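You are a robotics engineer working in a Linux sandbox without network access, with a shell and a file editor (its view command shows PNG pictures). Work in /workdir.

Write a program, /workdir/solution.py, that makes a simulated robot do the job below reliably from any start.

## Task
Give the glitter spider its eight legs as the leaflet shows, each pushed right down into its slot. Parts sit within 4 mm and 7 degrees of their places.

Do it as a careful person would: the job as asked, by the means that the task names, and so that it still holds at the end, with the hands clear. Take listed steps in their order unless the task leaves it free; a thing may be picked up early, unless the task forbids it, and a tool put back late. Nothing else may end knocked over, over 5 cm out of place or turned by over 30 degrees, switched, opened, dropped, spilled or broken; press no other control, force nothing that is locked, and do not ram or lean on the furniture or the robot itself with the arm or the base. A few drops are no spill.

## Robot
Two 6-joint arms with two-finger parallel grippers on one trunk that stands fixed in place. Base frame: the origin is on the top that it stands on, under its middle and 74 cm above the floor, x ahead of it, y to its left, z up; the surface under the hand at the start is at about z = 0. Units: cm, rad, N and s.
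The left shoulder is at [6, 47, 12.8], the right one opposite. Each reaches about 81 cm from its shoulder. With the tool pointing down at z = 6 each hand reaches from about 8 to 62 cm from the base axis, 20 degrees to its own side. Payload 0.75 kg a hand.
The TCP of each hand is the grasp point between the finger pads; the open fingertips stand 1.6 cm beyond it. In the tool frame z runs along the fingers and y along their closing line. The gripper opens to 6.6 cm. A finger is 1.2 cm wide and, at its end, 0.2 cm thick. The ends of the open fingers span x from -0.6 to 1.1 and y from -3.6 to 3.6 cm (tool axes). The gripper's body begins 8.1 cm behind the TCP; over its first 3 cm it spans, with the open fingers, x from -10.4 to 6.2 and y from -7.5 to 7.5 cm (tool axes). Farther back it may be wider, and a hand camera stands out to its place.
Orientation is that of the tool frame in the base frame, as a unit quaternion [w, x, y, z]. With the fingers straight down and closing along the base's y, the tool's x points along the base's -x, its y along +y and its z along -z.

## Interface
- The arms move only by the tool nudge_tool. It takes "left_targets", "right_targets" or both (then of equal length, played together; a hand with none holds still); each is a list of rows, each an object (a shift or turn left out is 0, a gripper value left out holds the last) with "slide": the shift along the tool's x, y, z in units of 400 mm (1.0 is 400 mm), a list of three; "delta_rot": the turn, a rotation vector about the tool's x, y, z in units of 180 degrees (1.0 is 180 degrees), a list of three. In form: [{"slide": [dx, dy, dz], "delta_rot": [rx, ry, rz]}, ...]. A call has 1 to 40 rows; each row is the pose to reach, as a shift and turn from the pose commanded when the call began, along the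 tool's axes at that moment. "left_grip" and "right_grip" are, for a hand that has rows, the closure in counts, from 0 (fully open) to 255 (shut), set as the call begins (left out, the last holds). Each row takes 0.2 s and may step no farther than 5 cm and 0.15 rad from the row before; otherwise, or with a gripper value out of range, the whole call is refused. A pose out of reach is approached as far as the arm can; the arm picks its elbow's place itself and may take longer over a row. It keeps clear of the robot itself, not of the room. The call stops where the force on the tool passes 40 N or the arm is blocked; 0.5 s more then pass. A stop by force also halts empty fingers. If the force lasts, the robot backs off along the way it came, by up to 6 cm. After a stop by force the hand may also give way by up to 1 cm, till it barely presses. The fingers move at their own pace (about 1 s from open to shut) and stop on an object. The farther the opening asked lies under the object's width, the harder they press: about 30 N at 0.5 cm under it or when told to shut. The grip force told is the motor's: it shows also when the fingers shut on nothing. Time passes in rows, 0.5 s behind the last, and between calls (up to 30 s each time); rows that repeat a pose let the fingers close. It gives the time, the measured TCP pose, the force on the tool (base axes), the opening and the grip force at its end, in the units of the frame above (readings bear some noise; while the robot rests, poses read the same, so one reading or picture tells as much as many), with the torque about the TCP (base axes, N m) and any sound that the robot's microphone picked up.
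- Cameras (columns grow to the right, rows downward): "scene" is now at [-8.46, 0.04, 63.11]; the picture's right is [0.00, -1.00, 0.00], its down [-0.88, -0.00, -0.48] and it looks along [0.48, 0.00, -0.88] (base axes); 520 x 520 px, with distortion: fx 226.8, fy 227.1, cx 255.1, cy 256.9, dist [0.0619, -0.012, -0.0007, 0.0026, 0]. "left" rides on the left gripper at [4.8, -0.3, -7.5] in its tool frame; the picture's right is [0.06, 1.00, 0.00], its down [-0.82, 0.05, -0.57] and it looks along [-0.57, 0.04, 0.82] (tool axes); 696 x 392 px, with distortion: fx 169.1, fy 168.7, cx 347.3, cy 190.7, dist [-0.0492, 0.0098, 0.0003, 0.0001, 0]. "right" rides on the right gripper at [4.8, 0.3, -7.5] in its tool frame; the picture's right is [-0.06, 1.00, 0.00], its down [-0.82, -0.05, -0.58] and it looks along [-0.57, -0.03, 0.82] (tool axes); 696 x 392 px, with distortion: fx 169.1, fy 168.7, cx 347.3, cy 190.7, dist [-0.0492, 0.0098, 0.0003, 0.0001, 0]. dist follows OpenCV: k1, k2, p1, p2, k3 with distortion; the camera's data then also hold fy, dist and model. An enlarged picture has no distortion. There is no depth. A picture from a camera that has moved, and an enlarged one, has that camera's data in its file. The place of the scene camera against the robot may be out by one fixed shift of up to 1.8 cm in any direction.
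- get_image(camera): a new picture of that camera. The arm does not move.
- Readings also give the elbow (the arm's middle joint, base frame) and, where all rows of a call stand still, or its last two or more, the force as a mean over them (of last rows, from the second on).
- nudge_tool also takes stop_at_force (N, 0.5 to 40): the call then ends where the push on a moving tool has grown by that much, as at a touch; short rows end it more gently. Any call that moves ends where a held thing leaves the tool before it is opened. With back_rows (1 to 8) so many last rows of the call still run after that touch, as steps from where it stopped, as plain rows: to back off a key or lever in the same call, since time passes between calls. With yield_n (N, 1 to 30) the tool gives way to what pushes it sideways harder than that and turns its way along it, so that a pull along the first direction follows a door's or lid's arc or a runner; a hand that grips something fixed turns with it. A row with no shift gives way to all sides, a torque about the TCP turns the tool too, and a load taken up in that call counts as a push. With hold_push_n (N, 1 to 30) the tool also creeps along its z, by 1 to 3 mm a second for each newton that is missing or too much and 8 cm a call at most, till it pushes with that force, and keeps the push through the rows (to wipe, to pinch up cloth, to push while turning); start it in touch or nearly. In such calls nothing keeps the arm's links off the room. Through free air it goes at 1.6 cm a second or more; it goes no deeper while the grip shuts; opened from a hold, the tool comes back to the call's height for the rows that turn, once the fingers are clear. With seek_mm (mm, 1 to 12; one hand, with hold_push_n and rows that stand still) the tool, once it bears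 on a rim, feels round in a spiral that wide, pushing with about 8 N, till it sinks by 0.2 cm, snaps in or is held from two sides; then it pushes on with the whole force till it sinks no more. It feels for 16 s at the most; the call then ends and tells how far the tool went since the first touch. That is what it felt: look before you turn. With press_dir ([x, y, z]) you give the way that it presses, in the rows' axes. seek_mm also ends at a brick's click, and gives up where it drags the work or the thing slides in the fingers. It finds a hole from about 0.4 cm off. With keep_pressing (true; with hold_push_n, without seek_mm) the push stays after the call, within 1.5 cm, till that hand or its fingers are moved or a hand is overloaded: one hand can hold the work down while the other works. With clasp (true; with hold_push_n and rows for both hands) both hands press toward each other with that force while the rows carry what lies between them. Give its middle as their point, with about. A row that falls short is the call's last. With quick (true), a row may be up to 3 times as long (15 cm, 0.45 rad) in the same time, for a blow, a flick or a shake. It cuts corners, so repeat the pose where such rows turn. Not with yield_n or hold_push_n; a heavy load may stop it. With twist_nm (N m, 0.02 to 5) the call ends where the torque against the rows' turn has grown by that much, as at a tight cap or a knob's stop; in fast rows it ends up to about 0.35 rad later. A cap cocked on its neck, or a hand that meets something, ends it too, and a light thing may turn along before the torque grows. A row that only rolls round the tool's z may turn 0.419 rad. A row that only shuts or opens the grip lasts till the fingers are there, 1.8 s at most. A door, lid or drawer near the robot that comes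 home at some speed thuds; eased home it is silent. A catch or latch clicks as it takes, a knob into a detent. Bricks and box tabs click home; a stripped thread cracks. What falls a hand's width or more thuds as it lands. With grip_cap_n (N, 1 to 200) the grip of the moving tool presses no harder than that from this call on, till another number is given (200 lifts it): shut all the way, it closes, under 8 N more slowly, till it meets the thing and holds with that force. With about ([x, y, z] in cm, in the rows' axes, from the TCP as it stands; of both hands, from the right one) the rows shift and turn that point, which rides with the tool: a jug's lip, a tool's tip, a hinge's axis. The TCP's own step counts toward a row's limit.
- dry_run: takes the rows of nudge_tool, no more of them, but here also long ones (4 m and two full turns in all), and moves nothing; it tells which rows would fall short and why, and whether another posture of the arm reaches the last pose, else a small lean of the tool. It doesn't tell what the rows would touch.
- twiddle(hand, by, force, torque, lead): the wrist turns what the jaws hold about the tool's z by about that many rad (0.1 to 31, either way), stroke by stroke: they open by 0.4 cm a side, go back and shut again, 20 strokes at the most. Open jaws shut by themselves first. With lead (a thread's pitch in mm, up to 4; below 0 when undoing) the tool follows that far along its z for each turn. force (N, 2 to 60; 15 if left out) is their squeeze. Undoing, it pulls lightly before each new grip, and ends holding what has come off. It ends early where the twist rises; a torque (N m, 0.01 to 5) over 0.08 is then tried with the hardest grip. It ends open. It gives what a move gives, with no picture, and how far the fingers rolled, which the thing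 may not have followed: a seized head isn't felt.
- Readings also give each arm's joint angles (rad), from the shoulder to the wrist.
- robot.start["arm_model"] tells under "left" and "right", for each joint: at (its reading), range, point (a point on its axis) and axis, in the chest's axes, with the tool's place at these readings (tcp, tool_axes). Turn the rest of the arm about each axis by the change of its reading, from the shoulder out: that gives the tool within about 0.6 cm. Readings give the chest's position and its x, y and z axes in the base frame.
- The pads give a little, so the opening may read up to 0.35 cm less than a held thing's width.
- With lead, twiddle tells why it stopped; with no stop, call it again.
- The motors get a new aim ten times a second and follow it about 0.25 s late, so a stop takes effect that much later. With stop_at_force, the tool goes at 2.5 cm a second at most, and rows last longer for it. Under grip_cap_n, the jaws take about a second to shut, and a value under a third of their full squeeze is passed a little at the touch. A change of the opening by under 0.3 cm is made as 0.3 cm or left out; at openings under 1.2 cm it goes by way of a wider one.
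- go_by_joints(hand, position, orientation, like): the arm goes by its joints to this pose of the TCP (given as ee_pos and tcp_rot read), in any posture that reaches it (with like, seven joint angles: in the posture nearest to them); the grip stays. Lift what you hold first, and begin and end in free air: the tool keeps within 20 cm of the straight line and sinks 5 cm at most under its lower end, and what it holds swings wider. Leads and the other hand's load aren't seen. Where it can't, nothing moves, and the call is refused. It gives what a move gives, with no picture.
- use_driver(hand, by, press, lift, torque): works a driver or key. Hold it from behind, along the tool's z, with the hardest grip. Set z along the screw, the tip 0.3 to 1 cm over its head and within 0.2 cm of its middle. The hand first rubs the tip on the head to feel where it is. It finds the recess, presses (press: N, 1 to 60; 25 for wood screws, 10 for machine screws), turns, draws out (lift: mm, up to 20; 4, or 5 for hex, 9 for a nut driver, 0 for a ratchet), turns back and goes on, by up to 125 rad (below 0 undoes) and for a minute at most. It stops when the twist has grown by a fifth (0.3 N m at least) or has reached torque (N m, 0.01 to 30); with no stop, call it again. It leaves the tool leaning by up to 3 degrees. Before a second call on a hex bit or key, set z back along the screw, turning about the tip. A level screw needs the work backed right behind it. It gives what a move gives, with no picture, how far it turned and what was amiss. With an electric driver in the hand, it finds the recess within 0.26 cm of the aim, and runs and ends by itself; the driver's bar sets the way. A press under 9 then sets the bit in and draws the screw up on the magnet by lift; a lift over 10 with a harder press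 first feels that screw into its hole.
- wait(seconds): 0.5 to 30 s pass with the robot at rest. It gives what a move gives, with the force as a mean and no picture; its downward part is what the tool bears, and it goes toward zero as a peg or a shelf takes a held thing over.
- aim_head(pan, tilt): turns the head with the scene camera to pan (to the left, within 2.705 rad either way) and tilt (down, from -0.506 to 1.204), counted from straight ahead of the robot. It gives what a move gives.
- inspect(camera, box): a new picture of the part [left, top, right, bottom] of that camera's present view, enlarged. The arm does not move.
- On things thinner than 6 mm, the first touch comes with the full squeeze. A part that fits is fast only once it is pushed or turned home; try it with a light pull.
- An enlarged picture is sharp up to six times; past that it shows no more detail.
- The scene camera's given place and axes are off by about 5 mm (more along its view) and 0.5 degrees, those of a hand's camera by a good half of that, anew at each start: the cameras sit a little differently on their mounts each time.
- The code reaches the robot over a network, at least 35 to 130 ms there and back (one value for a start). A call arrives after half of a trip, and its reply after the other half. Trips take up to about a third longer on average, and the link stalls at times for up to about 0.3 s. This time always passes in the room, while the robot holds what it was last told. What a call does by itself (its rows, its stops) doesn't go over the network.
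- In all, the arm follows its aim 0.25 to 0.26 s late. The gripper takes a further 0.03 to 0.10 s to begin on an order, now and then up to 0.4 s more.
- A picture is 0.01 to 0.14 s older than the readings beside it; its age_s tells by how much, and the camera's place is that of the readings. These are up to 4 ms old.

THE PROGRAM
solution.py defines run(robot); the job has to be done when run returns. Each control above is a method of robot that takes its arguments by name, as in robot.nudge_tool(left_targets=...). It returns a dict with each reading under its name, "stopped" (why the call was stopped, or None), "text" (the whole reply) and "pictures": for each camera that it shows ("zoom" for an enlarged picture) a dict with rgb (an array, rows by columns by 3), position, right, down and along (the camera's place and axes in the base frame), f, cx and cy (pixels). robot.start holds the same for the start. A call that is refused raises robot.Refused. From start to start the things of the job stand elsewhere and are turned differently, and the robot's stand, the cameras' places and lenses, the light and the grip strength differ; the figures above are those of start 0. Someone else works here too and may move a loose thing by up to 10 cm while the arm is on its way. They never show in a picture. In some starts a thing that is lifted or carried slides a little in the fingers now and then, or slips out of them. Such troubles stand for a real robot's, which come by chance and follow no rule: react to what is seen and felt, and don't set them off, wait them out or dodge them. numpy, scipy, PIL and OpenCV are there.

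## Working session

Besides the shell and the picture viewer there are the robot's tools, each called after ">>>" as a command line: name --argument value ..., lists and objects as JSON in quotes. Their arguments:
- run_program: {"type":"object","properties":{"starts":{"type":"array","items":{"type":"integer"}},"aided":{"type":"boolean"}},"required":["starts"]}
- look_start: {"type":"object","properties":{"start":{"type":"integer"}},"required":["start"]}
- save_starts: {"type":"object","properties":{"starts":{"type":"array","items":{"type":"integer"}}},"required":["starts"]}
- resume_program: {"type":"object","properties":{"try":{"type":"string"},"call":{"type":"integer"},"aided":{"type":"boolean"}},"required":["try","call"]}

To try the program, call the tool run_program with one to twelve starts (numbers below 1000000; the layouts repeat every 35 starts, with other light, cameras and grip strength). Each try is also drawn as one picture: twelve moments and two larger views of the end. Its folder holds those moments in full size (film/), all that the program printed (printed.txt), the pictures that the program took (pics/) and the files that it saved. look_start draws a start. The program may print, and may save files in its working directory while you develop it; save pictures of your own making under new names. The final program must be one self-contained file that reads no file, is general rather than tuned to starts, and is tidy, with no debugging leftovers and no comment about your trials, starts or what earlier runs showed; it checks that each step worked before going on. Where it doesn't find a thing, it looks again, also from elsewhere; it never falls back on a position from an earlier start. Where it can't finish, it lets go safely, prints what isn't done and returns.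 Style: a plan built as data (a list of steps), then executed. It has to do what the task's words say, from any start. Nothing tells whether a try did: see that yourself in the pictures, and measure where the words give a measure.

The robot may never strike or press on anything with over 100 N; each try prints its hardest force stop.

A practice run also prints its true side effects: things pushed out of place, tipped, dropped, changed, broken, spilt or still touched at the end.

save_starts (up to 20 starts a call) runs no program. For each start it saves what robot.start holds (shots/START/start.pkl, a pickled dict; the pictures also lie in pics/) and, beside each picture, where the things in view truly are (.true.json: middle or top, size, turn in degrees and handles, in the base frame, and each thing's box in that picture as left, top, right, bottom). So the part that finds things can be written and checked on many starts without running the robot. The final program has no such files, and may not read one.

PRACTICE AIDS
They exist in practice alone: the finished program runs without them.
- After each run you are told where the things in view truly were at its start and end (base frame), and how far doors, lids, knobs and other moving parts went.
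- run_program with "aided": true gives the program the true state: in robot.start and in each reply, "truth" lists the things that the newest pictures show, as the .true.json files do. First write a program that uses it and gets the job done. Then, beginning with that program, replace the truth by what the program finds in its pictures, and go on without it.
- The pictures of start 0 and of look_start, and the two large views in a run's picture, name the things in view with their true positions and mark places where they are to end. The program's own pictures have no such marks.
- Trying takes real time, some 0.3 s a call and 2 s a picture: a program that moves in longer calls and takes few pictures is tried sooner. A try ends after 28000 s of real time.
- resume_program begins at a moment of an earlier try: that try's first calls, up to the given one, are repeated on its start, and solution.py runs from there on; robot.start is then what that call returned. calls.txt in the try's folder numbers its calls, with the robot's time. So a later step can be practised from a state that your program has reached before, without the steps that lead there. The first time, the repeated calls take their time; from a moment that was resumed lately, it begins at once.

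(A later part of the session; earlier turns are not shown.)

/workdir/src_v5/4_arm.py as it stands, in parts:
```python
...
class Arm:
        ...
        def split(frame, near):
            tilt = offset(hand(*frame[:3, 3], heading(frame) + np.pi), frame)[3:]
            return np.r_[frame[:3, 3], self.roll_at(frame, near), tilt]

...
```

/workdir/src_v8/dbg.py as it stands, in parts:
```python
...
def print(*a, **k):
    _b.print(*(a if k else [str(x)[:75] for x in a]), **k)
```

>>> run_program --starts '[117,118,119,120,121,122,123,124,125,126,127,128]'

```text
start 117: the program ran to its end; ended at 718 s after 517 calls; force stops 0; side effects: none; picture: runs/032_start117/film.png
truly, at the start (base frame, cm): spider body middle [26.1, 2.8, 3.4], turned -99.0 degrees; long spider leg middle [25.5, -30.6, 7.0], turned -66.0 degrees; short spider leg middle [30.5, -27.1, 5.9], turned -66.0 degrees; long spider leg middle [36.4, -25.7, 7.0], turned -66.0 degrees; short spider leg middle [41.4, -22.2, 5.9], turned -66.0 degrees; short spider leg middle [23.8, 26.1, 5.9], turned 103.0 degrees; short spider leg middle [29.7, 27.5, 5.9], turned 103.0 degrees; long spider leg middle [35.2, 30.0, 7.0], turned 103.0 degrees; long spider leg middle [41.1, 31.4, 7.0], turned 103.0 degrees; spider parts board middle [32.3, 29.1, 2.1], turned -77.0 degrees; spider fittings board middle [33.6, -26.9, 2.1], turned -66.0 degrees; spider leaflet middle [60.8, 2.3, 13.3], turned -91.0 degrees
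truly, at the end (base frame, cm): spider body middle [24.8, 0.3, 3.4], turned -145.0 degrees; long spider leg middle [15.5, 4.1, 5.8], turned 165.0 degrees; short spider leg middle [19.2, -3.6, 4.7], turned -128.0 degrees; long spider leg middle [31.6, 0.0, 5.8], turned -14.0 degrees; short spider leg middle [16.8, -0.2, 4.7], turned -162.0 degrees; short spider leg middle [27.9, 7.6, 4.7], turned 51.0 degrees; short spider leg middle [30.3, 4.3, 4.7], turned 18.0 degrees; long spider leg middle [22.9, -6.3, 5.8], turned -95.0 degrees; long spider leg middle [24.3, 10.3, 5.8], turned 85.0 degrees; spider parts board middle [32.3, 29.1, 2.1], turned -77.0 degrees; spider fittings board middle [33.6, -27.0, 2.1], turned -66.0 degrees
All eight legs are in.

start 118: the program ran to its end; ended at 741 s after 557 calls; force stops 0; side effects: none; picture: runs/032_start118/film.png
truly, at the start (base frame, cm): spider body middle [27.0, -0.1, 3.4], turned -19.0 degrees; long spider leg middle [23.9, -24.1, 7.0], turned -87.0 degrees; short spider leg middle [29.9, -22.6, 5.9], turned -87.0 degrees; long spider leg middle [35.9, -23.5, 7.0], turned -87.0 degrees; short spider leg middle [41.8, -22.0, 5.9], turned -87.0 degrees; short spider leg middle [23.5, 28.7, 5.9], turned 81.0 degrees; short spider leg middle [29.4, 27.8, 5.9], turned 81.0 degrees; long spider leg middle [35.5, 28.0, 7.0], turned 81.0 degrees; long spider leg middle [41.5, 27.1, 7.0], turned 81.0 degrees; spider parts board middle [32.5, 28.4, 2.1], turned -99.0 degrees; spider fittings board middle [32.8, -23.6, 2.1], turned -87.0 degrees; spider leaflet middle [62.4, 2.0, 13.3], turned -89.0 degrees
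truly, at the end (base frame, cm): spider body middle [24.1, 1.9, 3.4], turned -13.0 degrees; long spider leg middle [19.8, 7.2, 5.8], turned 118.0 degrees; short spider leg middle [30.7, 0.4, 4.7], turned 6.0 degrees; long spider leg middle [27.4, -7.6, 5.8], turned -63.0 degrees; short spider leg middle [29.8, -3.7, 4.7], turned -28.0 degrees; short spider leg middle [17.4, 3.4, 4.7], turned 150.0 degrees; short spider leg middle [16.5, -0.7, 4.7], turned -176.0 degrees; long spider leg middle [30.2, 4.8, 5.8], turned 38.0 degrees; long spider leg middle [17.0, -5.2, 5.8], turned -143.0 degrees; spider parts board middle [32.1, 28.6, 2.1], turned -99.0 degrees; spider fittings board middle [32.8, -23.6, 2.1], turned -87.0 degrees
All eight legs are in.

start 119: the program ran to its end; ended at 724 s after 520 calls; force stops 0; side effects: none; picture: runs/032_start119/film.png
truly, at the start (base frame, cm): spider body middle [37.0, -9.1, 3.4], turned 121.0 degrees; long spider leg middle [24.5, -40.0, 7.0], turned -76.0 degrees; short spider leg middle [30.0, -37.3, 5.9], turned -76.0 degrees; long spider leg middle [36.1, -37.0, 7.0], turned -76.0 degrees; short spider leg middle [41.7, -34.3, 5.9], turned -76.0 degrees; short spider leg middle [25.9, 17.4, 5.9], turned 93.0 degrees; short spider leg middle [31.9, 17.7, 5.9], turned 93.0 degrees; long spider leg middle [37.8, 19.3, 7.0], turned 93.0 degrees; long spider leg middle [43.8, 19.6, 7.0], turned 93.0 degrees; spider fittings board middle [33.2, -37.7, 2.1], turned -76.0 degrees; spider parts board middle [34.8, 18.9, 2.1], turned -87.0 degrees; spider leaflet middle [60.7, -10.7, 13.3], turned -91.0 degrees
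truly, at the end (base frame, cm): spider body middle [21.6, -4.0, 3.4], turned 159.0 degrees; long spider leg middle [19.7, 5.9, 5.8], turned 109.0 degrees; short spider leg middle [29.5, -2.5, 4.7], turned -4.0 degrees; long spider leg middle [25.1, -9.9, 5.8], turned -71.0 degrees; short spider leg middle [28.0, -6.4, 4.7], turned -38.0 degrees; short spider leg middle [16.7, 2.4, 4.7], turned 143.0 degrees; short spider leg middle [15.3, -1.5, 4.7], turned 177.0 degrees; long spider leg middle [15.1, -6.0, 5.8], turned -151.0 degrees; long spider leg middle [29.7, 2.0, 5.8], turned 28.0 degrees; spider fittings board middle [33.2, -37.7, 2.1], turned -76.0 degrees; spider parts board middle [34.8, 19.0, 2.1], turned -87.0 degrees
All eight legs are in.

start 120: the program ran to its end; ended at 703 s after 527 calls; force stops 0; side effects: none; picture: runs/032_start120/film.png
truly, at the start (base frame, cm): spider body middle [37.9, 0.5, 3.4], turned 30.0 degrees; long spider leg middle [24.9, -27.0, 7.0], turned -85.0 degrees; short spider leg middle [30.8, -25.2, 5.9], turned -85.0 degrees; long spider leg middle [36.8, -25.9, 7.0], turned -85.0 degrees; short spider leg middle [42.7, -24.2, 5.9], turned -85.0 degrees; short spider leg middle [25.8, 29.1, 5.9], turned 77.0 degrees; short spider leg middle [31.7, 27.8, 5.9], turned 77.0 degrees; long spider leg middle [37.8, 27.7, 7.0], turned 77.0 degrees; long spider leg middle [43.6, 26.4, 7.0], turned 77.0 degrees; spider parts board middle [34.8, 28.2, 2.1], turned -103.0 degrees; spider fittings board middle [33.8, -26.1, 2.1], turned -85.0 degrees; spider leaflet middle [61.6, 6.8, 13.3], turned -91.0 degrees
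truly, at the end (base frame, cm): spider body middle [20.7, 2.7, 3.4], turned 29.0 degrees; long spider leg middle [29.5, -2.1, 5.8], turned -20.0 degrees; short spider leg middle [16.9, -4.3, 4.7], turned -133.0 degrees; long spider leg middle [14.0, 3.9, 5.8], turned 158.0 degrees; short spider leg middle [14.8, -0.6, 4.7], turned -169.0 degrees; short spider leg middle [26.7, 6.0, 4.7], turned 46.0 degrees; short spider leg middle [28.7, 2.4, 4.7], turned 12.0 degrees; long spider leg middle [23.4, 9.0, 5.8], turned 78.0 degrees; long spider leg middle [20.2, -7.3, 5.8], turned -101.0 degrees; spider parts board middle [34.6, 28.3, 2.1], turned -103.0 degrees; spider fittings board middle [33.8, -26.1, 2.1], turned -85.0 degrees
All eight legs are in.

start 121: the program ran to its end; ended at 757 s after 536 calls; force stops 0; side effects: none; picture: runs/032_start121/film.png
truly, at the start (base frame, cm): spider body middle [38.1, -4.0, 3.4], turned 67.0 degrees; long spider leg middle [27.3, -34.5, 7.0], turned -87.0 degrees; short spider leg middle [33.2, -33.0, 5.9], turned -87.0 degrees; long spider leg middle [39.3, -33.8, 7.0], turned -87.0 degrees; short spider leg middle [45.2, -32.2, 5.9], turned -87.0 degrees; short spider leg middle [26.1, 28.9, 5.9], turned 75.0 degrees; short spider leg middle [31.9, 27.4, 5.9], turned 75.0 degrees; long spider leg middle [38.0, 27.0, 7.0], turned 75.0 degrees; long spider leg middle [43.8, 25.4, 7.0], turned 75.0 degrees; spider parts board middle [35.0, 27.6, 2.1], turned -105.0 degrees; spider fittings board middle [36.2, -33.9, 2.1], turned -87.0 degrees; spider leaflet middle [61.9, 0.8, 13.3], turned -90.0 degrees
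truly, at the end (base frame, cm): spider body middle [20.9, 2.9, 3.4], turned 29.0 degrees; long spider leg middle [29.7, -1.9, 5.8], turned -20.0 degrees; short spider leg middle [17.0, -4.2, 4.7], turned -133.0 degrees; long spider leg middle [14.2, 4.0, 5.8], turned 159.0 degrees; short spider leg middle [15.0, -0.5, 4.7], turned -168.0 degrees; short spider leg middle [26.9, 6.1, 4.7], turned 46.0 degrees; short spider leg middle [28.9, 2.5, 4.7], turned 12.0 degrees; long spider leg middle [23.5, 9.2, 5.8], turned 79.0 degrees; long spider leg middle [20.4, -7.2, 5.8], turned -101.0 degrees; spider fittings board middle [35.7, -34.1, 2.1], turned -87.0 degrees; spider parts board middle [35.0, 27.6, 2.1], turned -105.0 degrees
All eight legs are in.

start 122: the program ran to its end; ended at 770 s after 582 calls; force stops 0; side effects: none; picture: runs/032_start122/film.png
truly, at the start (base frame, cm): spider body middle [19.0, -1.5, 3.4], turned 42.0 degrees; long spider leg middle [15.8, -30.9, 7.0], turned -83.0 degrees; short spider leg middle [21.6, -29.0, 5.9], turned -83.0 degrees; long spider leg middle [27.7, -29.4, 7.0], turned -83.0 degrees; short spider leg middle [33.5, -27.5, 5.9], turned -83.0 degrees; short spider leg middle [13.3, 26.0, 5.9], turned 89.0 degrees; short spider leg middle [19.3, 25.9, 5.9], turned 89.0 degrees; long spider leg middle [25.4, 27.0, 7.0], turned 89.0 degrees; long spider leg middle [31.4, 26.8, 7.0], turned 89.0 degrees; spider leaflet middle [51.7, -8.3, 13.3], turned -91.0 degrees; spider parts board middle [22.3, 26.8, 2.1], turned -91.0 degrees; spider fittings board middle [24.6, -29.7, 2.1], turned -83.0 degrees
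truly, at the end (base frame, cm): spider body middle [21.5, 2.7, 3.4], turned 14.0 degrees; long spider leg middle [28.8, -4.2, 5.8], turned -36.0 degrees; short spider leg middle [14.9, 1.1, 4.7], turned 176.0 degrees; long spider leg middle [15.3, 5.5, 5.8], turned 144.0 degrees; short spider leg middle [15.9, -3.0, 4.7], turned -149.0 degrees; short spider leg middle [29.1, 0.3, 4.7], turned -4.0 degrees; short spider leg middle [28.1, 4.3, 4.7], turned 31.0 degrees; long spider leg middle [25.7, 8.1, 5.8], turned 64.0 degrees; long spider leg middle [18.4, -6.8, 5.8], turned -116.0 degrees; spider fittings board middle [24.6, -29.7, 2.1], turned -83.0 degrees; spider parts board middle [22.2, 26.9, 2.1], turned -91.0 degrees; spider leaflet middle [51.7, -8.3, 13.3], turned -91.0 degrees
All eight legs are in.

start 123: the program ran to its end; ended at 707 s after 511 calls; force stops 0; side effects: none; picture: runs/032_start123/film.png
truly, at the start (base frame, cm): spider body middle [31.1, -7.3, 3.4], turned -82.0 degrees; long spider leg middle [22.1, -33.3, 7.0], turned -97.0 degrees; short spider leg middle [28.2, -32.8, 5.9], turned -97.0 degrees; long spider leg middle [34.0, -34.7, 7.0], turned -97.0 degrees; short spider leg middle [40.1, -34.2, 5.9], turned -97.0 degrees; short spider leg middle [21.1, 17.2, 5.9], turned 112.0 degrees; short spider leg middle [26.7, 19.4, 5.9], turned 112.0 degrees; long spider leg middle [31.8, 22.8, 7.0], turned 112.0 degrees; long spider leg middle [37.3, 25.1, 7.0], turned 112.0 degrees; spider parts board middle [29.0, 21.5, 2.1], turned -68.0 degrees; spider leaflet middle [56.0, -5.1, 13.3], turned -91.0 degrees; spider fittings board middle [31.0, -34.2, 2.1], turned -97.0 degrees
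truly, at the end (base frame, cm): spider body middle [24.1, -4.4, 3.4], turned -74.0 degrees; long spider leg middle [17.3, -11.8, 5.8], turned -125.0 degrees; short spider leg middle [21.9, -12.1, 4.7], turned -91.0 degrees; long spider leg middle [29.6, -8.4, 5.8], turned -24.0 degrees; short spider leg middle [25.9, -11.0, 4.7], turned -57.0 degrees; short spider leg middle [22.2, 2.2, 4.7], turned 88.0 degrees; short spider leg middle [18.2, 1.0, 4.7], turned 123.0 degrees; long spider leg middle [14.5, -1.5, 5.8], turned 155.0 degrees; long spider leg middle [26.7, 1.9, 5.8], turned 56.0 degrees; spider fittings board middle [31.0, -34.2, 2.1], turned -97.0 degrees; spider parts board middle [29.0, 21.5, 2.1], turned -68.0 degrees
All eight legs are in.

start 124: the program ran to its end; ended at 832 s after 611 calls; force stops 0; side effects: none; picture: runs/032_start124/film.png
truly, at the start (base frame, cm): spider body middle [30.7, -4.4, 3.4], turned 43.0 degrees; long spider leg middle [26.7, -29.5, 7.0], turned -102.0 degrees; short spider leg middle [32.8, -29.6, 5.9], turned -102.0 degrees; long spider leg middle [38.4, -32.0, 7.0], turned -102.0 degrees; short spider leg middle [44.5, -32.1, 5.9], turned -102.0 degrees; short spider leg middle [25.5, 23.3, 5.9], turned 90.0 degrees; short spider leg middle [31.5, 23.3, 5.9], turned 90.0 degrees; long spider leg middle [37.5, 24.6, 7.0], turned 90.0 degrees; long spider leg middle [43.5, 24.6, 7.0], turned 90.0 degrees; spider fittings board middle [35.5, -31.3, 2.1], turned -102.0 degrees; spider parts board middle [34.4, 24.4, 2.1], turned -90.0 degrees; spider leaflet middle [61.5, -3.2, 13.3], turned -88.0 degrees
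truly, at the end (base frame, cm): spider body middle [23.5, -0.6, 3.4], turned -1.0 degrees; long spider leg middle [17.9, -9.0, 5.8], turned -132.0 degrees; short spider leg middle [30.2, -4.9, 4.7], turned -18.0 degrees; long spider leg middle [28.6, -9.2, 5.8], turned -51.0 degrees; short spider leg middle [30.3, -0.8, 4.7], turned 16.0 degrees; short spider leg middle [16.6, -0.5, 4.7], turned 163.0 degrees; short spider leg middle [16.6, -4.7, 4.7], turned -164.0 degrees; long spider leg middle [29.0, 3.5, 5.8], turned 48.0 degrees; long spider leg middle [18.2, 3.8, 5.8], turned 129.0 degrees; spider fittings board middle [35.0, -31.6, 2.1], turned -103.0 degrees; spider parts board middle [34.1, 24.6, 2.1], turned -90.0 degrees
Setback: the right arm was stopped: stopped in row 4 (right hand): the held thing left the tool; the commanded pose is now the measured one
All eight legs are in.

start 125: the program ran to its end; ended at 776 s after 531 calls; force stops 0; side effects: none; picture: runs/032_start125/film.png
truly, at the start (base frame, cm): spider body middle [34.0, -1.9, 3.4], turned 38.0 degrees; long spider leg middle [19.9, -28.1, 7.0], turned -92.0 degrees; short spider leg middle [25.9, -27.0, 5.9], turned -92.0 degrees; long spider leg middle [31.9, -28.4, 7.0], turned -92.0 degrees; short spider leg middle [37.9, -27.4, 5.9], turned -92.0 degrees; short spider leg middle [22.4, 30.4, 5.9], turned 100.0 degrees; short spider leg middle [28.3, 31.4, 5.9], turned 100.0 degrees; long spider leg middle [34.0, 33.6, 7.0], turned 100.0 degrees; long spider leg middle [39.9, 34.6, 7.0], turned 100.0 degrees; spider leaflet middle [56.2, -1.6, 13.3], turned -92.0 degrees; spider fittings board middle [28.8, -28.3, 2.1], turned -92.0 degrees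; spider parts board middle [31.0, 32.9, 2.1], turned -80.0 degrees
truly, at the end (base frame, cm): spider body middle [19.5, 3.6, 3.4], turned 34.0 degrees; long spider leg middle [12.7, 4.1, 5.8], turned 164.0 degrees; short spider leg middle [13.9, -0.3, 4.7], turned -163.0 degrees; long spider leg middle [28.7, -0.3, 5.8], turned -14.0 degrees; short spider leg middle [16.3, -3.8, 4.7], turned -128.0 degrees; short spider leg middle [25.2, 7.4, 4.7], turned 51.0 degrees; short spider leg middle [27.5, 3.9, 4.7], turned 17.0 degrees; long spider leg middle [21.5, 10.1, 5.8], turned 84.0 degrees; long spider leg middle [19.9, -6.5, 5.8], turned -96.0 degrees; spider parts board middle [31.0, 32.9, 2.1], turned -80.0 degrees; spider fittings board middle [28.8, -28.3, 2.1], turned -91.0 degrees
Setback: the right hand does not see the body where it was
All eight legs are in.

start 126: the program ran to its end; ended at 736 s after 525 calls; force stops 0; side effects: none; picture: runs/032_start126/film.png
truly, at the start (base frame, cm): spider body middle [25.2, 9.8, 3.4], turned -177.0 degrees; long spider leg middle [26.4, -27.3, 7.0], turned -72.0 degrees; short spider leg middle [31.8, -24.3, 5.9], turned -72.0 degrees; long spider leg middle [37.8, -23.6, 7.0], turned -72.0 degrees; short spider leg middle [43.2, -20.6, 5.9], turned -72.0 degrees; short spider leg middle [26.5, 34.6, 5.9], turned 89.0 degrees; short spider leg middle [32.5, 34.5, 5.9], turned 89.0 degrees; long spider leg middle [38.5, 35.7, 7.0], turned 89.0 degrees; long spider leg middle [44.5, 35.6, 7.0], turned 89.0 degrees; spider parts board middle [35.5, 35.5, 2.1], turned -91.0 degrees; spider fittings board middle [34.9, -24.5, 2.1], turned -72.0 degrees; spider leaflet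 middle [61.0, 7.0, 13.3], turned -90.0 degrees
truly, at the end (base frame, cm): spider body middle [23.9, -1.7, 3.4], turned -176.0 degrees; long spider leg middle [18.0, 6.5, 5.8], turned 133.0 degrees; short spider leg middle [30.6, -1.2, 4.7], turned -13.0 degrees; long spider leg middle [29.5, -5.5, 5.8], turned -46.0 degrees; short spider leg middle [17.0, -2.1, 4.7], turned -160.0 degrees; short spider leg middle [16.8, 2.1, 4.7], turned 167.0 degrees; short spider leg middle [30.4, 3.0, 4.7], turned 20.0 degrees; long spider leg middle [18.9, -6.3, 5.8], turned -125.0 degrees; long spider leg middle [28.6, 7.2, 5.8], turned 53.0 degrees; spider parts board middle [35.5, 35.5, 2.1], turned -91.0 degrees; spider fittings board middle [34.9, -24.5, 2.1], turned -72.0 degrees
All eight legs are in.

start 127: the program ran to its end; ended at 765 s after 536 calls; force stops 0; side effects: none; picture: runs/032_start127/film.png
truly, at the start (base frame, cm): spider body middle [36.1, -4.7, 3.4], turned -130.0 degrees; long spider leg middle [26.9, -30.5, 7.0], turned -103.0 degrees; short spider leg middle [33.0, -30.7, 5.9], turned -103.0 degrees; long spider leg middle [38.6, -33.2, 7.0], turned -103.0 degrees; short spider leg middle [44.7, -33.4, 5.9], turned -103.0 degrees; short spider leg middle [24.0, 20.7, 5.9], turned 81.0 degrees; short spider leg middle [30.0, 19.7, 5.9], turned 81.0 degrees; long spider leg middle [36.1, 19.9, 7.0], turned 81.0 degrees; long spider leg middle [42.0, 19.0, 7.0], turned 81.0 degrees; spider fittings board middle [35.7, -32.5, 2.1], turned -103.0 degrees; spider parts board middle [33.0, 20.3, 2.1], turned -99.0 degrees; spider leaflet middle [61.2, -3.2, 13.3], turned -89.0 degrees
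truly, at the end (base frame, cm): spider body middle [22.7, -3.9, 3.4], turned 178.0 degrees; long spider leg middle [27.9, -8.3, 5.8], turned -51.0 degrees; short spider leg middle [29.6, 0.1, 4.7], turned 16.0 degrees; long spider leg middle [17.2, -8.0, 5.8], turned -131.0 degrees; short spider leg middle [29.5, -4.1, 4.7], turned -18.0 degrees; short spider leg middle [15.8, -3.6, 4.7], turned -165.0 degrees; short spider leg middle [16.0, 0.5, 4.7], turned 161.0 degrees; long spider leg middle [17.6, 4.8, 5.8], turned 128.0 degrees; long spider leg middle [28.3, 4.4, 5.8], turned 48.0 degrees; spider fittings board middle [35.7, -32.4, 2.1], turned -103.0 degrees; spider parts board middle [33.0, 20.3, 2.1], turned -99.0 degrees
All eight legs are in.

start 128: the program ran to its end; ended at 722 s after 521 calls; force stops 0; side effects: none; picture: runs/032_start128/film.png
truly, at the start (base frame, cm): spider body middle [25.7, -6.9, 3.4], turned -56.0 degrees; long spider leg middle [16.9, -29.7, 7.0], turned -102.0 degrees; short spider leg middle [23.0, -29.8, 5.9], turned -102.0 degrees; long spider leg middle [28.6, -32.2, 7.0], turned -102.0 degrees; short spider leg middle [34.8, -32.3, 5.9], turned -102.0 degrees; short spider leg middle [16.3, 28.8, 5.9], turned 80.0 degrees; short spider leg middle [22.2, 27.8, 5.9], turned 80.0 degrees; long spider leg middle [28.3, 27.9, 7.0], turned 80.0 degrees; long spider leg middle [34.2, 26.9, 7.0], turned 80.0 degrees; spider leaflet middle [51.8, -1.0, 13.3], turned -92.0 degrees; spider fittings board middle [25.7, -31.5, 2.1], turned -102.0 degrees; spider parts board middle [25.3, 28.3, 2.1], turned -100.0 degrees
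truly, at the end (base frame, cm): spider body middle [23.1, -0.2, 3.4], turned -36.0 degrees; long spider leg middle [21.4, 6.4, 5.8], turned 93.0 degrees; short spider leg middle [28.6, -4.2, 4.7], turned -19.0 degrees; long spider leg middle [22.3, -10.2, 5.8], turned -87.0 degrees; short spider leg middle [26.2, -7.5, 4.7], turned -52.0 degrees; short spider leg middle [15.1, 0.5, 4.7], turned 161.0 degrees; short spider leg middle [17.6, 3.8, 4.7], turned 126.0 degrees; long spider leg middle [29.9, 0.0, 5.8], turned 13.0 degrees; long spider leg middle [13.8, -3.8, 5.8], turned -166.0 degrees; spider fittings board middle [25.6, -31.5, 2.1], turned -102.0 degrees; spider parts board middle [25.3, 28.3, 2.1], turned -100.0 degrees
All eight legs are in.
```

```bash
cd /workdir; cmp solution.py final_v8.py && echo same
```

```text
same
```

>>> run_program --starts '[129,130,131,132,133,134,135,136,137,138,139]'

```text
start 129: the program ran to its end; ended at 725 s after 512 calls; force stops 0; side effects: none; picture: runs/033_start129/film.png
truly, at the start (base frame, cm): spider body middle [16.7, 2.6, 3.4], turned 6.0 degrees; long spider leg middle [14.2, -22.3, 7.0], turned -106.0 degrees; short spider leg middle [20.3, -22.8, 5.9], turned -106.0 degrees; long spider leg middle [25.7, -25.6, 7.0], turned -106.0 degrees; short spider leg middle [31.8, -26.1, 5.9], turned -106.0 degrees; short spider leg middle [16.8, 29.2, 5.9], turned 98.0 degrees; short spider leg middle [22.7, 30.0, 5.9], turned 98.0 degrees; long spider leg middle [28.5, 32.1, 7.0], turned 98.0 degrees; long spider leg middle [34.4, 32.9, 7.0], turned 98.0 degrees; spider leaflet middle [50.9, 3.5, 13.3], turned -88.0 degrees; spider fittings board middle [22.8, -24.7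, 2.1], turned -106.0 degrees; spider parts board middle [25.5, 31.5, 2.1], turned -82.0 degrees
truly, at the end (base frame, cm): spider body middle [22.5, 2.9, 3.4], turned 2.0 degrees; long spider leg middle [17.5, -5.9, 5.8], turned -128.0 degrees; short spider leg middle [29.5, -1.0, 4.7], turned -14.0 degrees; long spider leg middle [28.3, -5.4, 5.8], turned -47.0 degrees; short spider leg middle [15.9, -1.7, 4.7], turned -161.0 degrees; short spider leg middle [29.3, 3.1, 4.7], turned 19.0 degrees; short spider leg middle [15.7, 2.5, 4.7], turned 166.0 degrees; long spider leg middle [27.7, 7.3, 5.8], turned 52.0 degrees; long spider leg middle [17.0, 6.9, 5.8], turned 133.0 degrees; spider parts board middle [25.6, 31.5, 2.1], turned -82.0 degrees; spider fittings board middle [22.8, -24.7, 2.1], turned -106.0 degrees
All eight legs are in.

start 130: the program ran to its end; ended at 975 s after 670 calls; force stops 0; side effects: none; picture: runs/033_start130/film.png
truly, at the start (base frame, cm): spider body middle [38.1, -10.8, 3.4], turned -5.0 degrees; long spider leg middle [26.0, -32.6, 7.0], turned -91.0 degrees; short spider leg middle [32.0, -31.5, 5.9], turned -91.0 degrees; long spider leg middle [38.0, -32.8, 7.0], turned -91.0 degrees; short spider leg middle [44.0, -31.7, 5.9], turned -91.0 degrees; short spider leg middle [25.4, 18.0, 5.9], turned 91.0 degrees; short spider leg middle [31.4, 18.2, 5.9], turned 91.0 degrees; long spider leg middle [37.4, 19.5, 7.0], turned 91.0 degrees; long spider leg middle [43.4, 19.6, 7.0], turned 91.0 degrees; spider parts board middle [34.3, 19.3, 2.1], turned -89.0 degrees; spider leaflet middle [60.4, -2.6, 13.3], turned -87.0 degrees; spider fittings board middle [35.0, -32.7, 2.1], turned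 -91.0 degrees
truly, at the end (base frame, cm): spider body middle [20.2, -2.0, 3.4], turned 2.0 degrees; long spider leg middle [15.0, -10.6, 5.8], turned -129.0 degrees; short spider leg middle [13.5, -6.4, 4.7], turned -162.0 degrees; long spider leg middle [25.8, -10.3, 5.8], turned -48.0 degrees; short spider leg middle [27.1, -6.0, 4.7], turned -15.0 degrees; short spider leg middle [13.4, -2.3, 4.7], turned 164.0 degrees; short spider leg middle [27.0, -1.8, 4.7], turned 19.0 degrees; long spider leg middle [25.5, 2.4, 5.8], turned 51.0 degrees; long spider leg middle [14.7, 2.1, 5.8], turned 132.0 degrees; spider fittings board middle [35.0, -32.7, 2.1], turned -91.0 degrees; spider parts board middle [34.4, 19.5, 2.1], turned -88.0 degrees
Setback: the left arm was stopped: stopped in row 5 (left hand): the held thing left the tool; the commanded pose is now the measured one
All eight legs are in.

start 131: the program ran to its end; ended at 769 s after 537 calls; force stops 0; side effects: none; picture: runs/033_start131/film.png
truly, at the start (base frame, cm): spider body middle [24.3, -4.7, 3.4], turned -4.0 degrees; long spider leg middle [27.8, -35.6, 7.0], turned -86.0 degrees; short spider leg middle [33.7, -33.9, 5.9], turned -86.0 degrees; long spider leg middle [39.7, -34.7, 7.0], turned -86.0 degrees; short spider leg middle [45.6, -33.1, 5.9], turned -86.0 degrees; short spider leg middle [23.0, 17.8, 5.9], turned 88.0 degrees; short spider leg middle [29.0, 17.5, 5.9], turned 88.0 degrees; long spider leg middle [35.1, 18.5, 7.0], turned 88.0 degrees; long spider leg middle [41.1, 18.3, 7.0], turned 88.0 degrees; spider parts board middle [32.0, 18.5, 2.1], turned -92.0 degrees; spider fittings board middle [36.7, -34.9, 2.1], turned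 -86.0 degrees; spider leaflet middle [61.1, -4.0, 13.3], turned -90.0 degrees
truly, at the end (base frame, cm): spider body middle [21.8, -3.1, 3.4], turned 3.0 degrees; long spider leg middle [27.6, -11.3, 5.8], turned -47.0 degrees; short spider leg middle [28.9, -7.0, 4.7], turned -14.0 degrees; long spider leg middle [16.9, -11.9, 5.8], turned -127.0 degrees; short spider leg middle [15.3, -7.7, 4.7], turned -160.0 degrees; short spider leg middle [15.0, -3.6, 4.7], turned 167.0 degrees; short spider leg middle [28.6, -2.8, 4.7], turned 20.0 degrees; long spider leg middle [27.0, 1.4, 5.8], turned 53.0 degrees; long spider leg middle [16.2, 0.8, 5.8], turned 134.0 degrees; spider fittings board middle [36.5, -35.0, 2.1], turned -85.0 degrees; spider parts board middle [32.0, 18.6, 2.1], turned -92.0 degrees
All eight legs are in.

start 132: the program ran to its end; ended at 719 s after 533 calls; force stops 0; side effects: none; picture: runs/033_start132/film.png
truly, at the start (base frame, cm): spider body middle [33.1, -4.0, 3.4], turned -35.0 degrees; long spider leg middle [21.7, -33.5, 7.0], turned -95.0 degrees; short spider leg middle [27.8, -32.8, 5.9], turned -95.0 degrees; long spider leg middle [33.7, -34.6, 7.0], turned -95.0 degrees; short spider leg middle [39.8, -34.0, 5.9], turned -95.0 degrees; short spider leg middle [17.9, 24.6, 5.9], turned 87.0 degrees; short spider leg middle [23.9, 24.3, 5.9], turned 87.0 degrees; long spider leg middle [29.9, 25.3, 7.0], turned 87.0 degrees; long spider leg middle [35.9, 25.0, 7.0], turned 87.0 degrees; spider fittings board middle [30.6, -34.3, 2.1], turned -95.0 degrees; spider parts board middle [26.9, 25.2, 2.1], turned -93.0 degrees; spider leaflet middle [55.7, -8.8, 13.3], turned -89.0 degrees
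truly, at the end (base frame, cm): spider body middle [23.7, 1.0, 3.4], turned -30.0 degrees; long spider leg middle [21.2, 7.3, 5.8], turned 100.0 degrees; short spider leg middle [29.6, -2.5, 4.7], turned -13.0 degrees; long spider leg middle [24.0, -9.1, 5.8], turned -81.0 degrees; short spider leg middle [27.5, -6.1, 4.7], turned -47.0 degrees; short spider leg middle [17.8, 4.3, 4.7], turned 134.0 degrees; short spider leg middle [15.7, 0.8, 4.7], turned 167.0 degrees; long spider leg middle [30.5, 1.9, 5.8], turned 19.0 degrees; long spider leg middle [14.8, -3.5, 5.8], turned -160.0 degrees; spider fittings board middle [30.6, -34.3, 2.1], turned -95.0 degrees; spider parts board middle [26.7, 25.3, 2.1], turned -92.0 degrees; spider leaflet middle [55.7, -8.8, 13.3], turned -89.0 degrees
All eight legs are in.

start 133: the program ran to its end; ended at 709 s after 521 calls; force stops 0; side effects: none; picture: runs/033_start133/film.png
truly, at the start (base frame, cm): spider body middle [25.5, -3.7, 3.4], turned 44.0 degrees; long spider leg middle [15.6, -28.1, 7.0], turned -93.0 degrees; short spider leg middle [21.7, -27.2, 5.9], turned -93.0 degrees; long spider leg middle [27.6, -28.7, 7.0], turned -93.0 degrees; short spider leg middle [33.6, -27.9, 5.9], turned -93.0 degrees; short spider leg middle [14.1, 22.5, 5.9], turned 83.0 degrees; short spider leg middle [20.1, 21.8, 5.9], turned 83.0 degrees; long spider leg middle [26.2, 22.3, 7.0], turned 83.0 degrees; long spider leg middle [32.2, 21.7, 7.0], turned 83.0 degrees; spider fittings board middle [24.5, -28.5, 2.1], turned -93.0 degrees; spider parts board middle [23.1, 22.5, 2.1], turned -97.0 degrees; spider leaflet middle [51.7, -6.1, 13.3], turned -90.0 degrees
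truly, at the end (base frame, cm): spider body middle [20.9, -0.6, 3.4], turned -1.0 degrees; long spider leg middle [26.2, -9.2, 5.8], turned -50.0 degrees; short spider leg middle [27.7, -0.8, 4.7], turned 16.0 degrees; long spider leg middle [15.4, -9.1, 5.8], turned -131.0 degrees; short spider leg middle [27.7, -4.9, 4.7], turned -17.0 degrees; short spider leg middle [14.1, -4.8, 4.7], turned -163.0 degrees; short spider leg middle [14.1, -0.6, 4.7], turned 163.0 degrees; long spider leg middle [26.4, 3.5, 5.8], turned 49.0 degrees; long spider leg middle [15.6, 3.6, 5.8], turned 130.0 degrees; spider fittings board middle [24.5, -28.5, 2.1], turned -93.0 degrees; spider parts board middle [23.1, 22.5, 2.1], turned -97.0 degrees; spider leaflet middle [51.7, -6.1, 13.3], turned -90.0 degrees
All eight legs are in.

start 134: the program ran to its end; ended at 712 s after 534 calls; force stops 0; side effects: none; picture: runs/033_start134/film.png
truly, at the start (base frame, cm): spider body middle [37.9, -3.5, 3.4], turned 158.0 degrees; long spider leg middle [25.0, -33.8, 7.0], turned -81.0 degrees; short spider leg middle [30.7, -31.7, 5.9], turned -81.0 degrees; long spider leg middle [36.8, -31.9, 7.0], turned -81.0 degrees; short spider leg middle [42.6, -29.8, 5.9], turned -81.0 degrees; short spider leg middle [26.2, 28.7, 5.9], turned 68.0 degrees; short spider leg middle [31.7, 26.5, 5.9], turned 68.0 degrees; long spider leg middle [37.8, 25.3, 7.0], turned 68.0 degrees; long spider leg middle [43.3, 23.1, 7.0], turned 68.0 degrees; spider parts board middle [34.9, 26.3, 2.1], turned -112.0 degrees; spider fittings board middle [33.8, -32.3, 2.1], turned -81.0 degrees; spider leaflet middle [62.2, 2.5, 13.3], turned -91.0 degrees
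truly, at the end (base frame, cm): spider body middle [20.3, -2.8, 3.4], turned 158.0 degrees; long spider leg middle [18.6, 7.1, 5.8], turned 107.0 degrees; short spider leg middle [28.2, -1.4, 4.7], turned -4.0 degrees; long spider leg middle [23.7, -8.7, 5.8], turned -71.0 degrees; short spider leg middle [26.7, -5.3, 4.7], turned -38.0 degrees; short spider leg middle [15.5, 3.6, 4.7], turned 141.0 degrees; short spider leg middle [14.0, -0.2, 4.7], turned 175.0 degrees; long spider leg middle [13.8, -4.8, 5.8], turned -152.0 degrees; long spider leg middle [28.5, 3.0, 5.8], turned 27.0 degrees; spider fittings board middle [33.7, -32.4, 2.1], turned -81.0 degrees; spider parts board middle [34.9, 26.3, 2.1], turned -112.0 degrees
All eight legs are in.

start 135: the program ran to its end; ended at 733 s after 538 calls; force stops 0; side effects: none; picture: runs/033_start135/film.png
truly, at the start (base frame, cm): spider body middle [20.7, 3.9, 3.4], turned -105.0 degrees; long spider leg middle [16.1, -28.4, 7.0], turned -82.0 degrees; short spider leg middle [21.8, -26.3, 5.9], turned -82.0 degrees; long spider leg middle [27.9, -26.6, 7.0], turned -82.0 degrees; short spider leg middle [33.7, -24.6, 5.9], turned -82.0 degrees; short spider leg middle [17.1, 29.2, 5.9], turned 84.0 degrees; short spider leg middle [23.0, 28.6, 5.9], turned 84.0 degrees; long spider leg middle [29.1, 29.2, 7.0], turned 84.0 degrees; long spider leg middle [35.1, 28.6, 7.0], turned 84.0 degrees; spider parts board middle [26.1, 29.3, 2.1], turned -96.0 degrees; spider leaflet middle [51.5, 7.5, 13.3], turned -91.0 degrees; spider fittings board middle [24.9, -27.0, 2.1], turned -82.0 degrees
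truly, at the end (base frame, cm): spider body middle [24.3, 0.3, 3.4], turned -149.0 degrees; long spider leg middle [15.3, 4.8, 5.8], turned 161.0 degrees; short spider leg middle [18.4, -3.2, 4.7], turned -132.0 degrees; long spider leg middle [31.0, -0.5, 5.8], turned -18.0 degrees; short spider leg middle [16.2, 0.4, 4.7], turned -166.0 degrees; short spider leg middle [27.9, 7.5, 4.7], turned 48.0 degrees; short spider leg middle [30.0, 3.9, 4.7], turned 15.0 degrees; long spider leg middle [22.0, -6.1, 5.8], turned -98.0 degrees; long spider leg middle [24.3, 10.4, 5.8], turned 83.0 degrees; spider parts board middle [26.1, 29.3, 2.1], turned -96.0 degrees; spider fittings board middle [24.9, -27.0, 2.1], turned -82.0 degrees; spider leaflet middle [51.5, 7.5, 13.3], turned -91.0 degrees
All eight legs are in.

start 136: the program ran to its end; ended at 731 s after 521 calls; force stops 0; side effects: none; picture: runs/033_start136/film.png
truly, at the start (base frame, cm): spider body middle [19.5, -0.8, 3.4], turned 163.0 degrees; long spider leg middle [19.1, -23.6, 7.0], turned -105.0 degrees; short spider leg middle [25.2, -24.0, 5.9], turned -105.0 degrees; long spider leg middle [30.6, -26.7, 7.0], turned -105.0 degrees; short spider leg middle [36.8, -27.1, 5.9], turned -105.0 degrees; short spider leg middle [19.7, 32.1, 5.9], turned 83.0 degrees; short spider leg middle [25.6, 31.3, 5.9], turned 83.0 degrees; long spider leg middle [31.7, 31.7, 7.0], turned 83.0 degrees; long spider leg middle [37.7, 31.0, 7.0], turned 83.0 degrees; spider fittings board middle [27.7, -25.9, 2.1], turned -105.0 degrees; spider parts board middle [28.7, 31.9, 2.1], turned -97.0 degrees; spider leaflet middle [57.6, -0.9, 13.3], turned -89.0 degrees
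truly, at the end (base frame, cm): spider body middle [21.0, -1.1, 3.4], turned 176.0 degrees; long spider leg middle [15.3, -5.0, 5.8], turned -134.0 degrees; short spider leg middle [27.8, -1.4, 4.7], turned -20.0 degrees; long spider leg middle [26.1, -5.6, 5.8], turned -53.0 degrees; short spider leg middle [14.2, -0.5, 4.7], turned -167.0 degrees; short spider leg middle [28.0, 2.7, 4.7], turned 13.0 degrees; short spider leg middle [14.4, 3.6, 4.7], turned 160.0 degrees; long spider leg middle [16.2, 7.8, 5.8], turned 126.0 degrees; long spider leg middle [26.9, 7.1, 5.8], turned 46.0 degrees; spider parts board middle [28.7, 31.9, 2.1], turned -97.0 degrees; spider fittings board middle [27.7, -25.9, 2.1], turned -105.0 degrees
All eight legs are in.

start 137: the program ran to its end; ended at 689 s after 488 calls; force stops 0; side effects: none; picture: runs/033_start137/film.png
truly, at the start (base frame, cm): spider body middle [22.8, 0.7, 3.4], turned -63.0 degrees; long spider leg middle [16.4, -27.4, 7.0], turned -102.0 degrees; short spider leg middle [22.5, -27.5, 5.9], turned -102.0 degrees; long spider leg middle [28.1, -29.9, 7.0], turned -102.0 degrees; short spider leg middle [34.3, -30.0, 5.9], turned -102.0 degrees; short spider leg middle [16.5, 23.7, 5.9], turned 111.0 degrees; short spider leg middle [22.1, 25.9, 5.9], turned 111.0 degrees; long spider leg middle [27.3, 29.1, 7.0], turned 111.0 degrees; long spider leg middle [32.9, 31.2, 7.0], turned 111.0 degrees; spider leaflet middle [51.8, -8.5, 13.3], turned -89.0 degrees; spider fittings board middle [25.2, -29.2, 2.1], turned -102.0 degrees; spider parts board middle [24.5, 27.9, 2.1], turned -69.0 degrees
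truly, at the end (base frame, cm): spider body middle [22.8, 0.7, 3.4], turned -63.0 degrees; long spider leg middle [29.0, -2.2, 5.8], turned -14.0 degrees; short spider leg middle [25.8, -5.4, 4.7], turned -46.0 degrees; long spider leg middle [12.8, 1.7, 5.8], turned 166.0 degrees; short spider leg middle [19.7, 6.7, 4.7], turned 99.0 degrees; short spider leg middle [16.0, 4.9, 4.7], turned 133.0 degrees; short spider leg middle [22.0, -7.3, 4.7], turned -80.0 degrees; long spider leg middle [24.2, 7.3, 5.8], turned 66.0 degrees; long spider leg middle [17.6, -8.0, 5.8], turned -113.0 degrees; spider fittings board middle [25.2, -29.2, 2.1], turned -102.0 degrees; spider parts board middle [24.5, 28.0, 2.1], turned -70.0 degrees; spider leaflet middle [51.8, -8.5, 13.3], turned -89.0 degrees
All eight legs are in.

start 138: the program ran to its end; ended at 704 s after 518 calls; force stops 0; side effects: none; picture: runs/033_start138/film.png
truly, at the start (base frame, cm): spider body middle [23.5, 2.6, 3.4], turned 85.0 degrees; long spider leg middle [19.9, -30.7, 7.0], turned -65.0 degrees; short spider leg middle [24.8, -27.1, 5.9], turned -65.0 degrees; long spider leg middle [30.8, -25.7, 7.0], turned -65.0 degrees; short spider leg middle [35.7, -22.1, 5.9], turned -65.0 degrees; short spider leg middle [21.0, 30.1, 5.9], turned 93.0 degrees; short spider leg middle [27.0, 30.4, 5.9], turned 93.0 degrees; long spider leg middle [32.9, 31.8, 7.0], turned 93.0 degrees; long spider leg middle [38.9, 32.1, 7.0], turned 93.0 degrees; spider fittings board middle [28.0, -26.9, 2.1], turned -65.0 degrees; spider parts board middle [29.8, 31.5, 2.1], turned -87.0 degrees; spider leaflet middle [56.6, 0.2, 13.3], turned -91.0 degrees
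truly, at the end (base frame, cm): spider body middle [21.4, 4.1, 3.4], turned 32.0 degrees; long spider leg middle [30.4, -0.3, 5.8], turned -18.0 degrees; short spider leg middle [17.9, -3.1, 4.7], turned -130.0 degrees; long spider leg middle [14.6, 4.9, 5.8], turned 162.0 degrees; short spider leg middle [15.6, 0.5, 4.7], turned -165.0 degrees; short spider leg middle [29.4, 4.2, 4.7], turned 15.0 degrees; short spider leg middle [27.2, 7.7, 4.7], turned 49.0 degrees; long spider leg middle [23.6, 10.6, 5.8], turned 82.0 degrees; long spider leg middle [21.4, -5.9, 5.8], turned -97.0 degrees; spider parts board middle [30.0, 31.5, 2.1], turned -87.0 degrees; spider fittings board middle [28.0, -26.9, 2.1], turned -65.0 degrees
All eight legs are in.

start 139: the program ran to its end; ended at 764 s after 541 calls; force stops 0; side effects: none; picture: runs/033_start139/film.png
truly, at the start (base frame, cm): spider body middle [35.5, -5.1, 3.4], turned 51.0 degrees; long spider leg middle [24.3, -33.6, 7.0], turned -85.0 degrees; short spider leg middle [30.2, -31.9, 5.9], turned -85.0 degrees; long spider leg middle [36.3, -32.5, 7.0], turned -85.0 degrees; short spider leg middle [42.2, -30.8, 5.9], turned -85.0 degrees; short spider leg middle [24.3, 21.0, 5.9], turned 88.0 degrees; short spider leg middle [30.3, 20.7, 5.9], turned 88.0 degrees; long spider leg middle [36.4, 21.7, 7.0], turned 88.0 degrees; long spider leg middle [42.3, 21.5, 7.0], turned 88.0 degrees; spider parts board middle [33.3, 21.7, 2.1], turned -92.0 degrees; spider fittings board middle [33.2, -32.7, 2.1], turned -85.0 degrees; spider leaflet middle [59.4, -4.8, 13.3], turned -89.0 degrees
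truly, at the end (base frame, cm): spider body middle [22.2, -1.1, 3.4], turned -4.0 degrees; long spider leg middle [27.0, -9.9, 5.8], turned -53.0 degrees; short spider leg middle [28.9, -1.6, 4.7], turned 14.0 degrees; long spider leg middle [16.2, -9.2, 5.8], turned -134.0 degrees; short spider leg middle [28.7, -5.7, 4.7], turned -20.0 degrees; short spider leg middle [15.4, -0.7, 4.7], turned 160.0 degrees; short spider leg middle [15.1, -4.9, 4.7], turned -166.0 degrees; long spider leg middle [27.8, 2.7, 5.8], turned 45.0 degrees; long spider leg middle [17.1, 3.5, 5.8], turned 127.0 degrees; spider fittings board middle [33.2, -32.7, 2.1], turned -85.0 degrees; spider parts board middle [33.3, 21.7, 2.1], turned -92.0 degrees
All eight legs are in.
```

```bash
cd /workdir; cmp solution.py final_v8.py && echo same; python3 - <<'E'
import numpy as np
D={130:"20.2 -2.0 2|15.0 -10.6 5.8 -129|13.5 -6.4 4.7 -162|25.8 -10.3 5.8 -48|27.1 -6.0 4.7 -15|13.4 -2.3 4.7 164|27.0 -1.8 4.7 19|25.5 2.4 5.8 51|14.7 2.1 5.8 132",
131:"21.8 -3.1 3|27.6 -11.3 5.8 -47|28.9 -7.0 4.7 -14|16.9 -11.9 5.8 -127|15.3 -7.7 4.7 -160|15.0 -3.6 4.7 167|28.6 -2.8 4.7 20|27.0 1.4 5.8 53|16.2 0.8 5.8 134",
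132:"23.7 1.0 -30|21.2 7.3 5.8 100|29.6 -2.5 4.7 -13|24.0 -9.1 5.8 -81|27.5 -6.1 4.7 -47|17.8 4.3 4.7 134|15.7 0.8 4.7 167|30.5 1.9 5.8 19|14.8 -3.5 5.8 -160",
133:"20.9 -0.6 -1|26.2 -9.2 5.8 -50|27.7 -0.8 4.7 16|15.4 -9.1 5.8 -131|27.7 -4.9 4.7 -17|14.1 -4.8 4.7 -163|14.1 -0.6 4.7 163|26.4 3.5 5.8 49|15.6 3.6 5.8 130",
134:"20.3 -2.8 158|18.6 7.1 5.8 107|28.2 -1.4 4.7 -4|23.7 -8.7 5.8 -71|26.7 -5.3 4.7 -38|15.5 3.6 4.7 141|14.0 -0.2 4.7 175|13.8 -4.8 5.8 -152|28.5 3.0 5.8 27",
135:"24.3 0.3 -149|15.3 4.8 5.8 161|18.4 -3.2 4.7 -132|31.0 -0.5 5.8 -18|16.2 0.4 4.7 -166|27.9 7.5 4.7 48|30.0 3.9 4.7 15|22.0 -6.1 5.8 -98|24.3 10.4 5.8 83",
136:"21.0 -1.1 176|15.3 -5.0 5.8 -134|27.8 -1.4 4.7 -20|26.1 -5.6 5.8 -53|14.2 -0.5 4.7 -167|28.0 2.7 4.7 13|14.4 3.6 4.7 160|16.2 7.8 5.8 126|26.9 7.1 5.8 46",
137:"22.8 0.7 -63|29.0 -2.2 5.8 -14|25.8 -5.4 4.7 -46|12.8 1.7 5.8 166|19.7 6.7 4.7 99|16.0 4.9 4.7 133|22.0 -7.3 4.7 -80|24.2 7.3 5.8 66|17.6 -8.0 5.8 -113",
138:"21.4 4.1 32|30.4 -0.3 5.8 -18|17.9 -3.1 4.7 -130|14.6 4.9 5.8 162|15.6 0.5 4.7 -165|29.4 4.2 4.7 15|27.2 7.7 4.7 49|23.6 10.6 5.8 82|21.4 -5.9 5.8 -97",
139:"22.2 -1.1 -4|27.0 -9.9 5.8 -53|28.9 -1.6 4.7 14|16.2 -9.2 5.8 -134|28.7 -5.7 4.7 -20|15.4 -0.7 4.7 160|15.1 -4.9 4.7 -166|27.8 2.7 5.8 45|17.1 3.5 5.8 127"}
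u=lambda a:np.array([np.cos(np.radians(a)),np.sin(np.radians(a))]); w=lambda a:(a+180)%360-180
for s,t in D.items():
    b,*L=[np.array(p.split(),float) for p in t.split('|')]; h=b[2]-90; c=b[:2]+2.15*u(h); P=A=0; used=set()
    for x,y,z,a in L:
        long=z>5; k=min(((40,-40,140,-140) if long else (73,-73,107,-107)),key=lambda k:abs(w(a-h-k))); used.add(k)
        P=max(P,np.linalg.norm(np.r_[c+(3.03+(5.29 if long else 4.1))*u(h+k)-(x,y),z-(5.82 if long else 4.7)])); A=max(A,abs(w(a-h-k)))
    print(s,len(used),'slots; worst %.1f mm, %.0f deg'%(P*10,A))
E
```

```text
same
130 8 slots; worst 1.9 mm, 1 deg
131 8 slots; worst 0.9 mm, 1 deg
132 8 slots; worst 2.1 mm, 1 deg
133 8 slots; worst 1.2 mm, 1 deg
134 8 slots; worst 1.1 mm, 1 deg
135 8 slots; worst 2.0 mm, 2 deg
136 8 slots; worst 1.1 mm, 1 deg
137 8 slots; worst 1.2 mm, 1 deg
138 8 slots; worst 1.3 mm, 1 deg
139 8 slots; worst 1.1 mm, 1 deg
```

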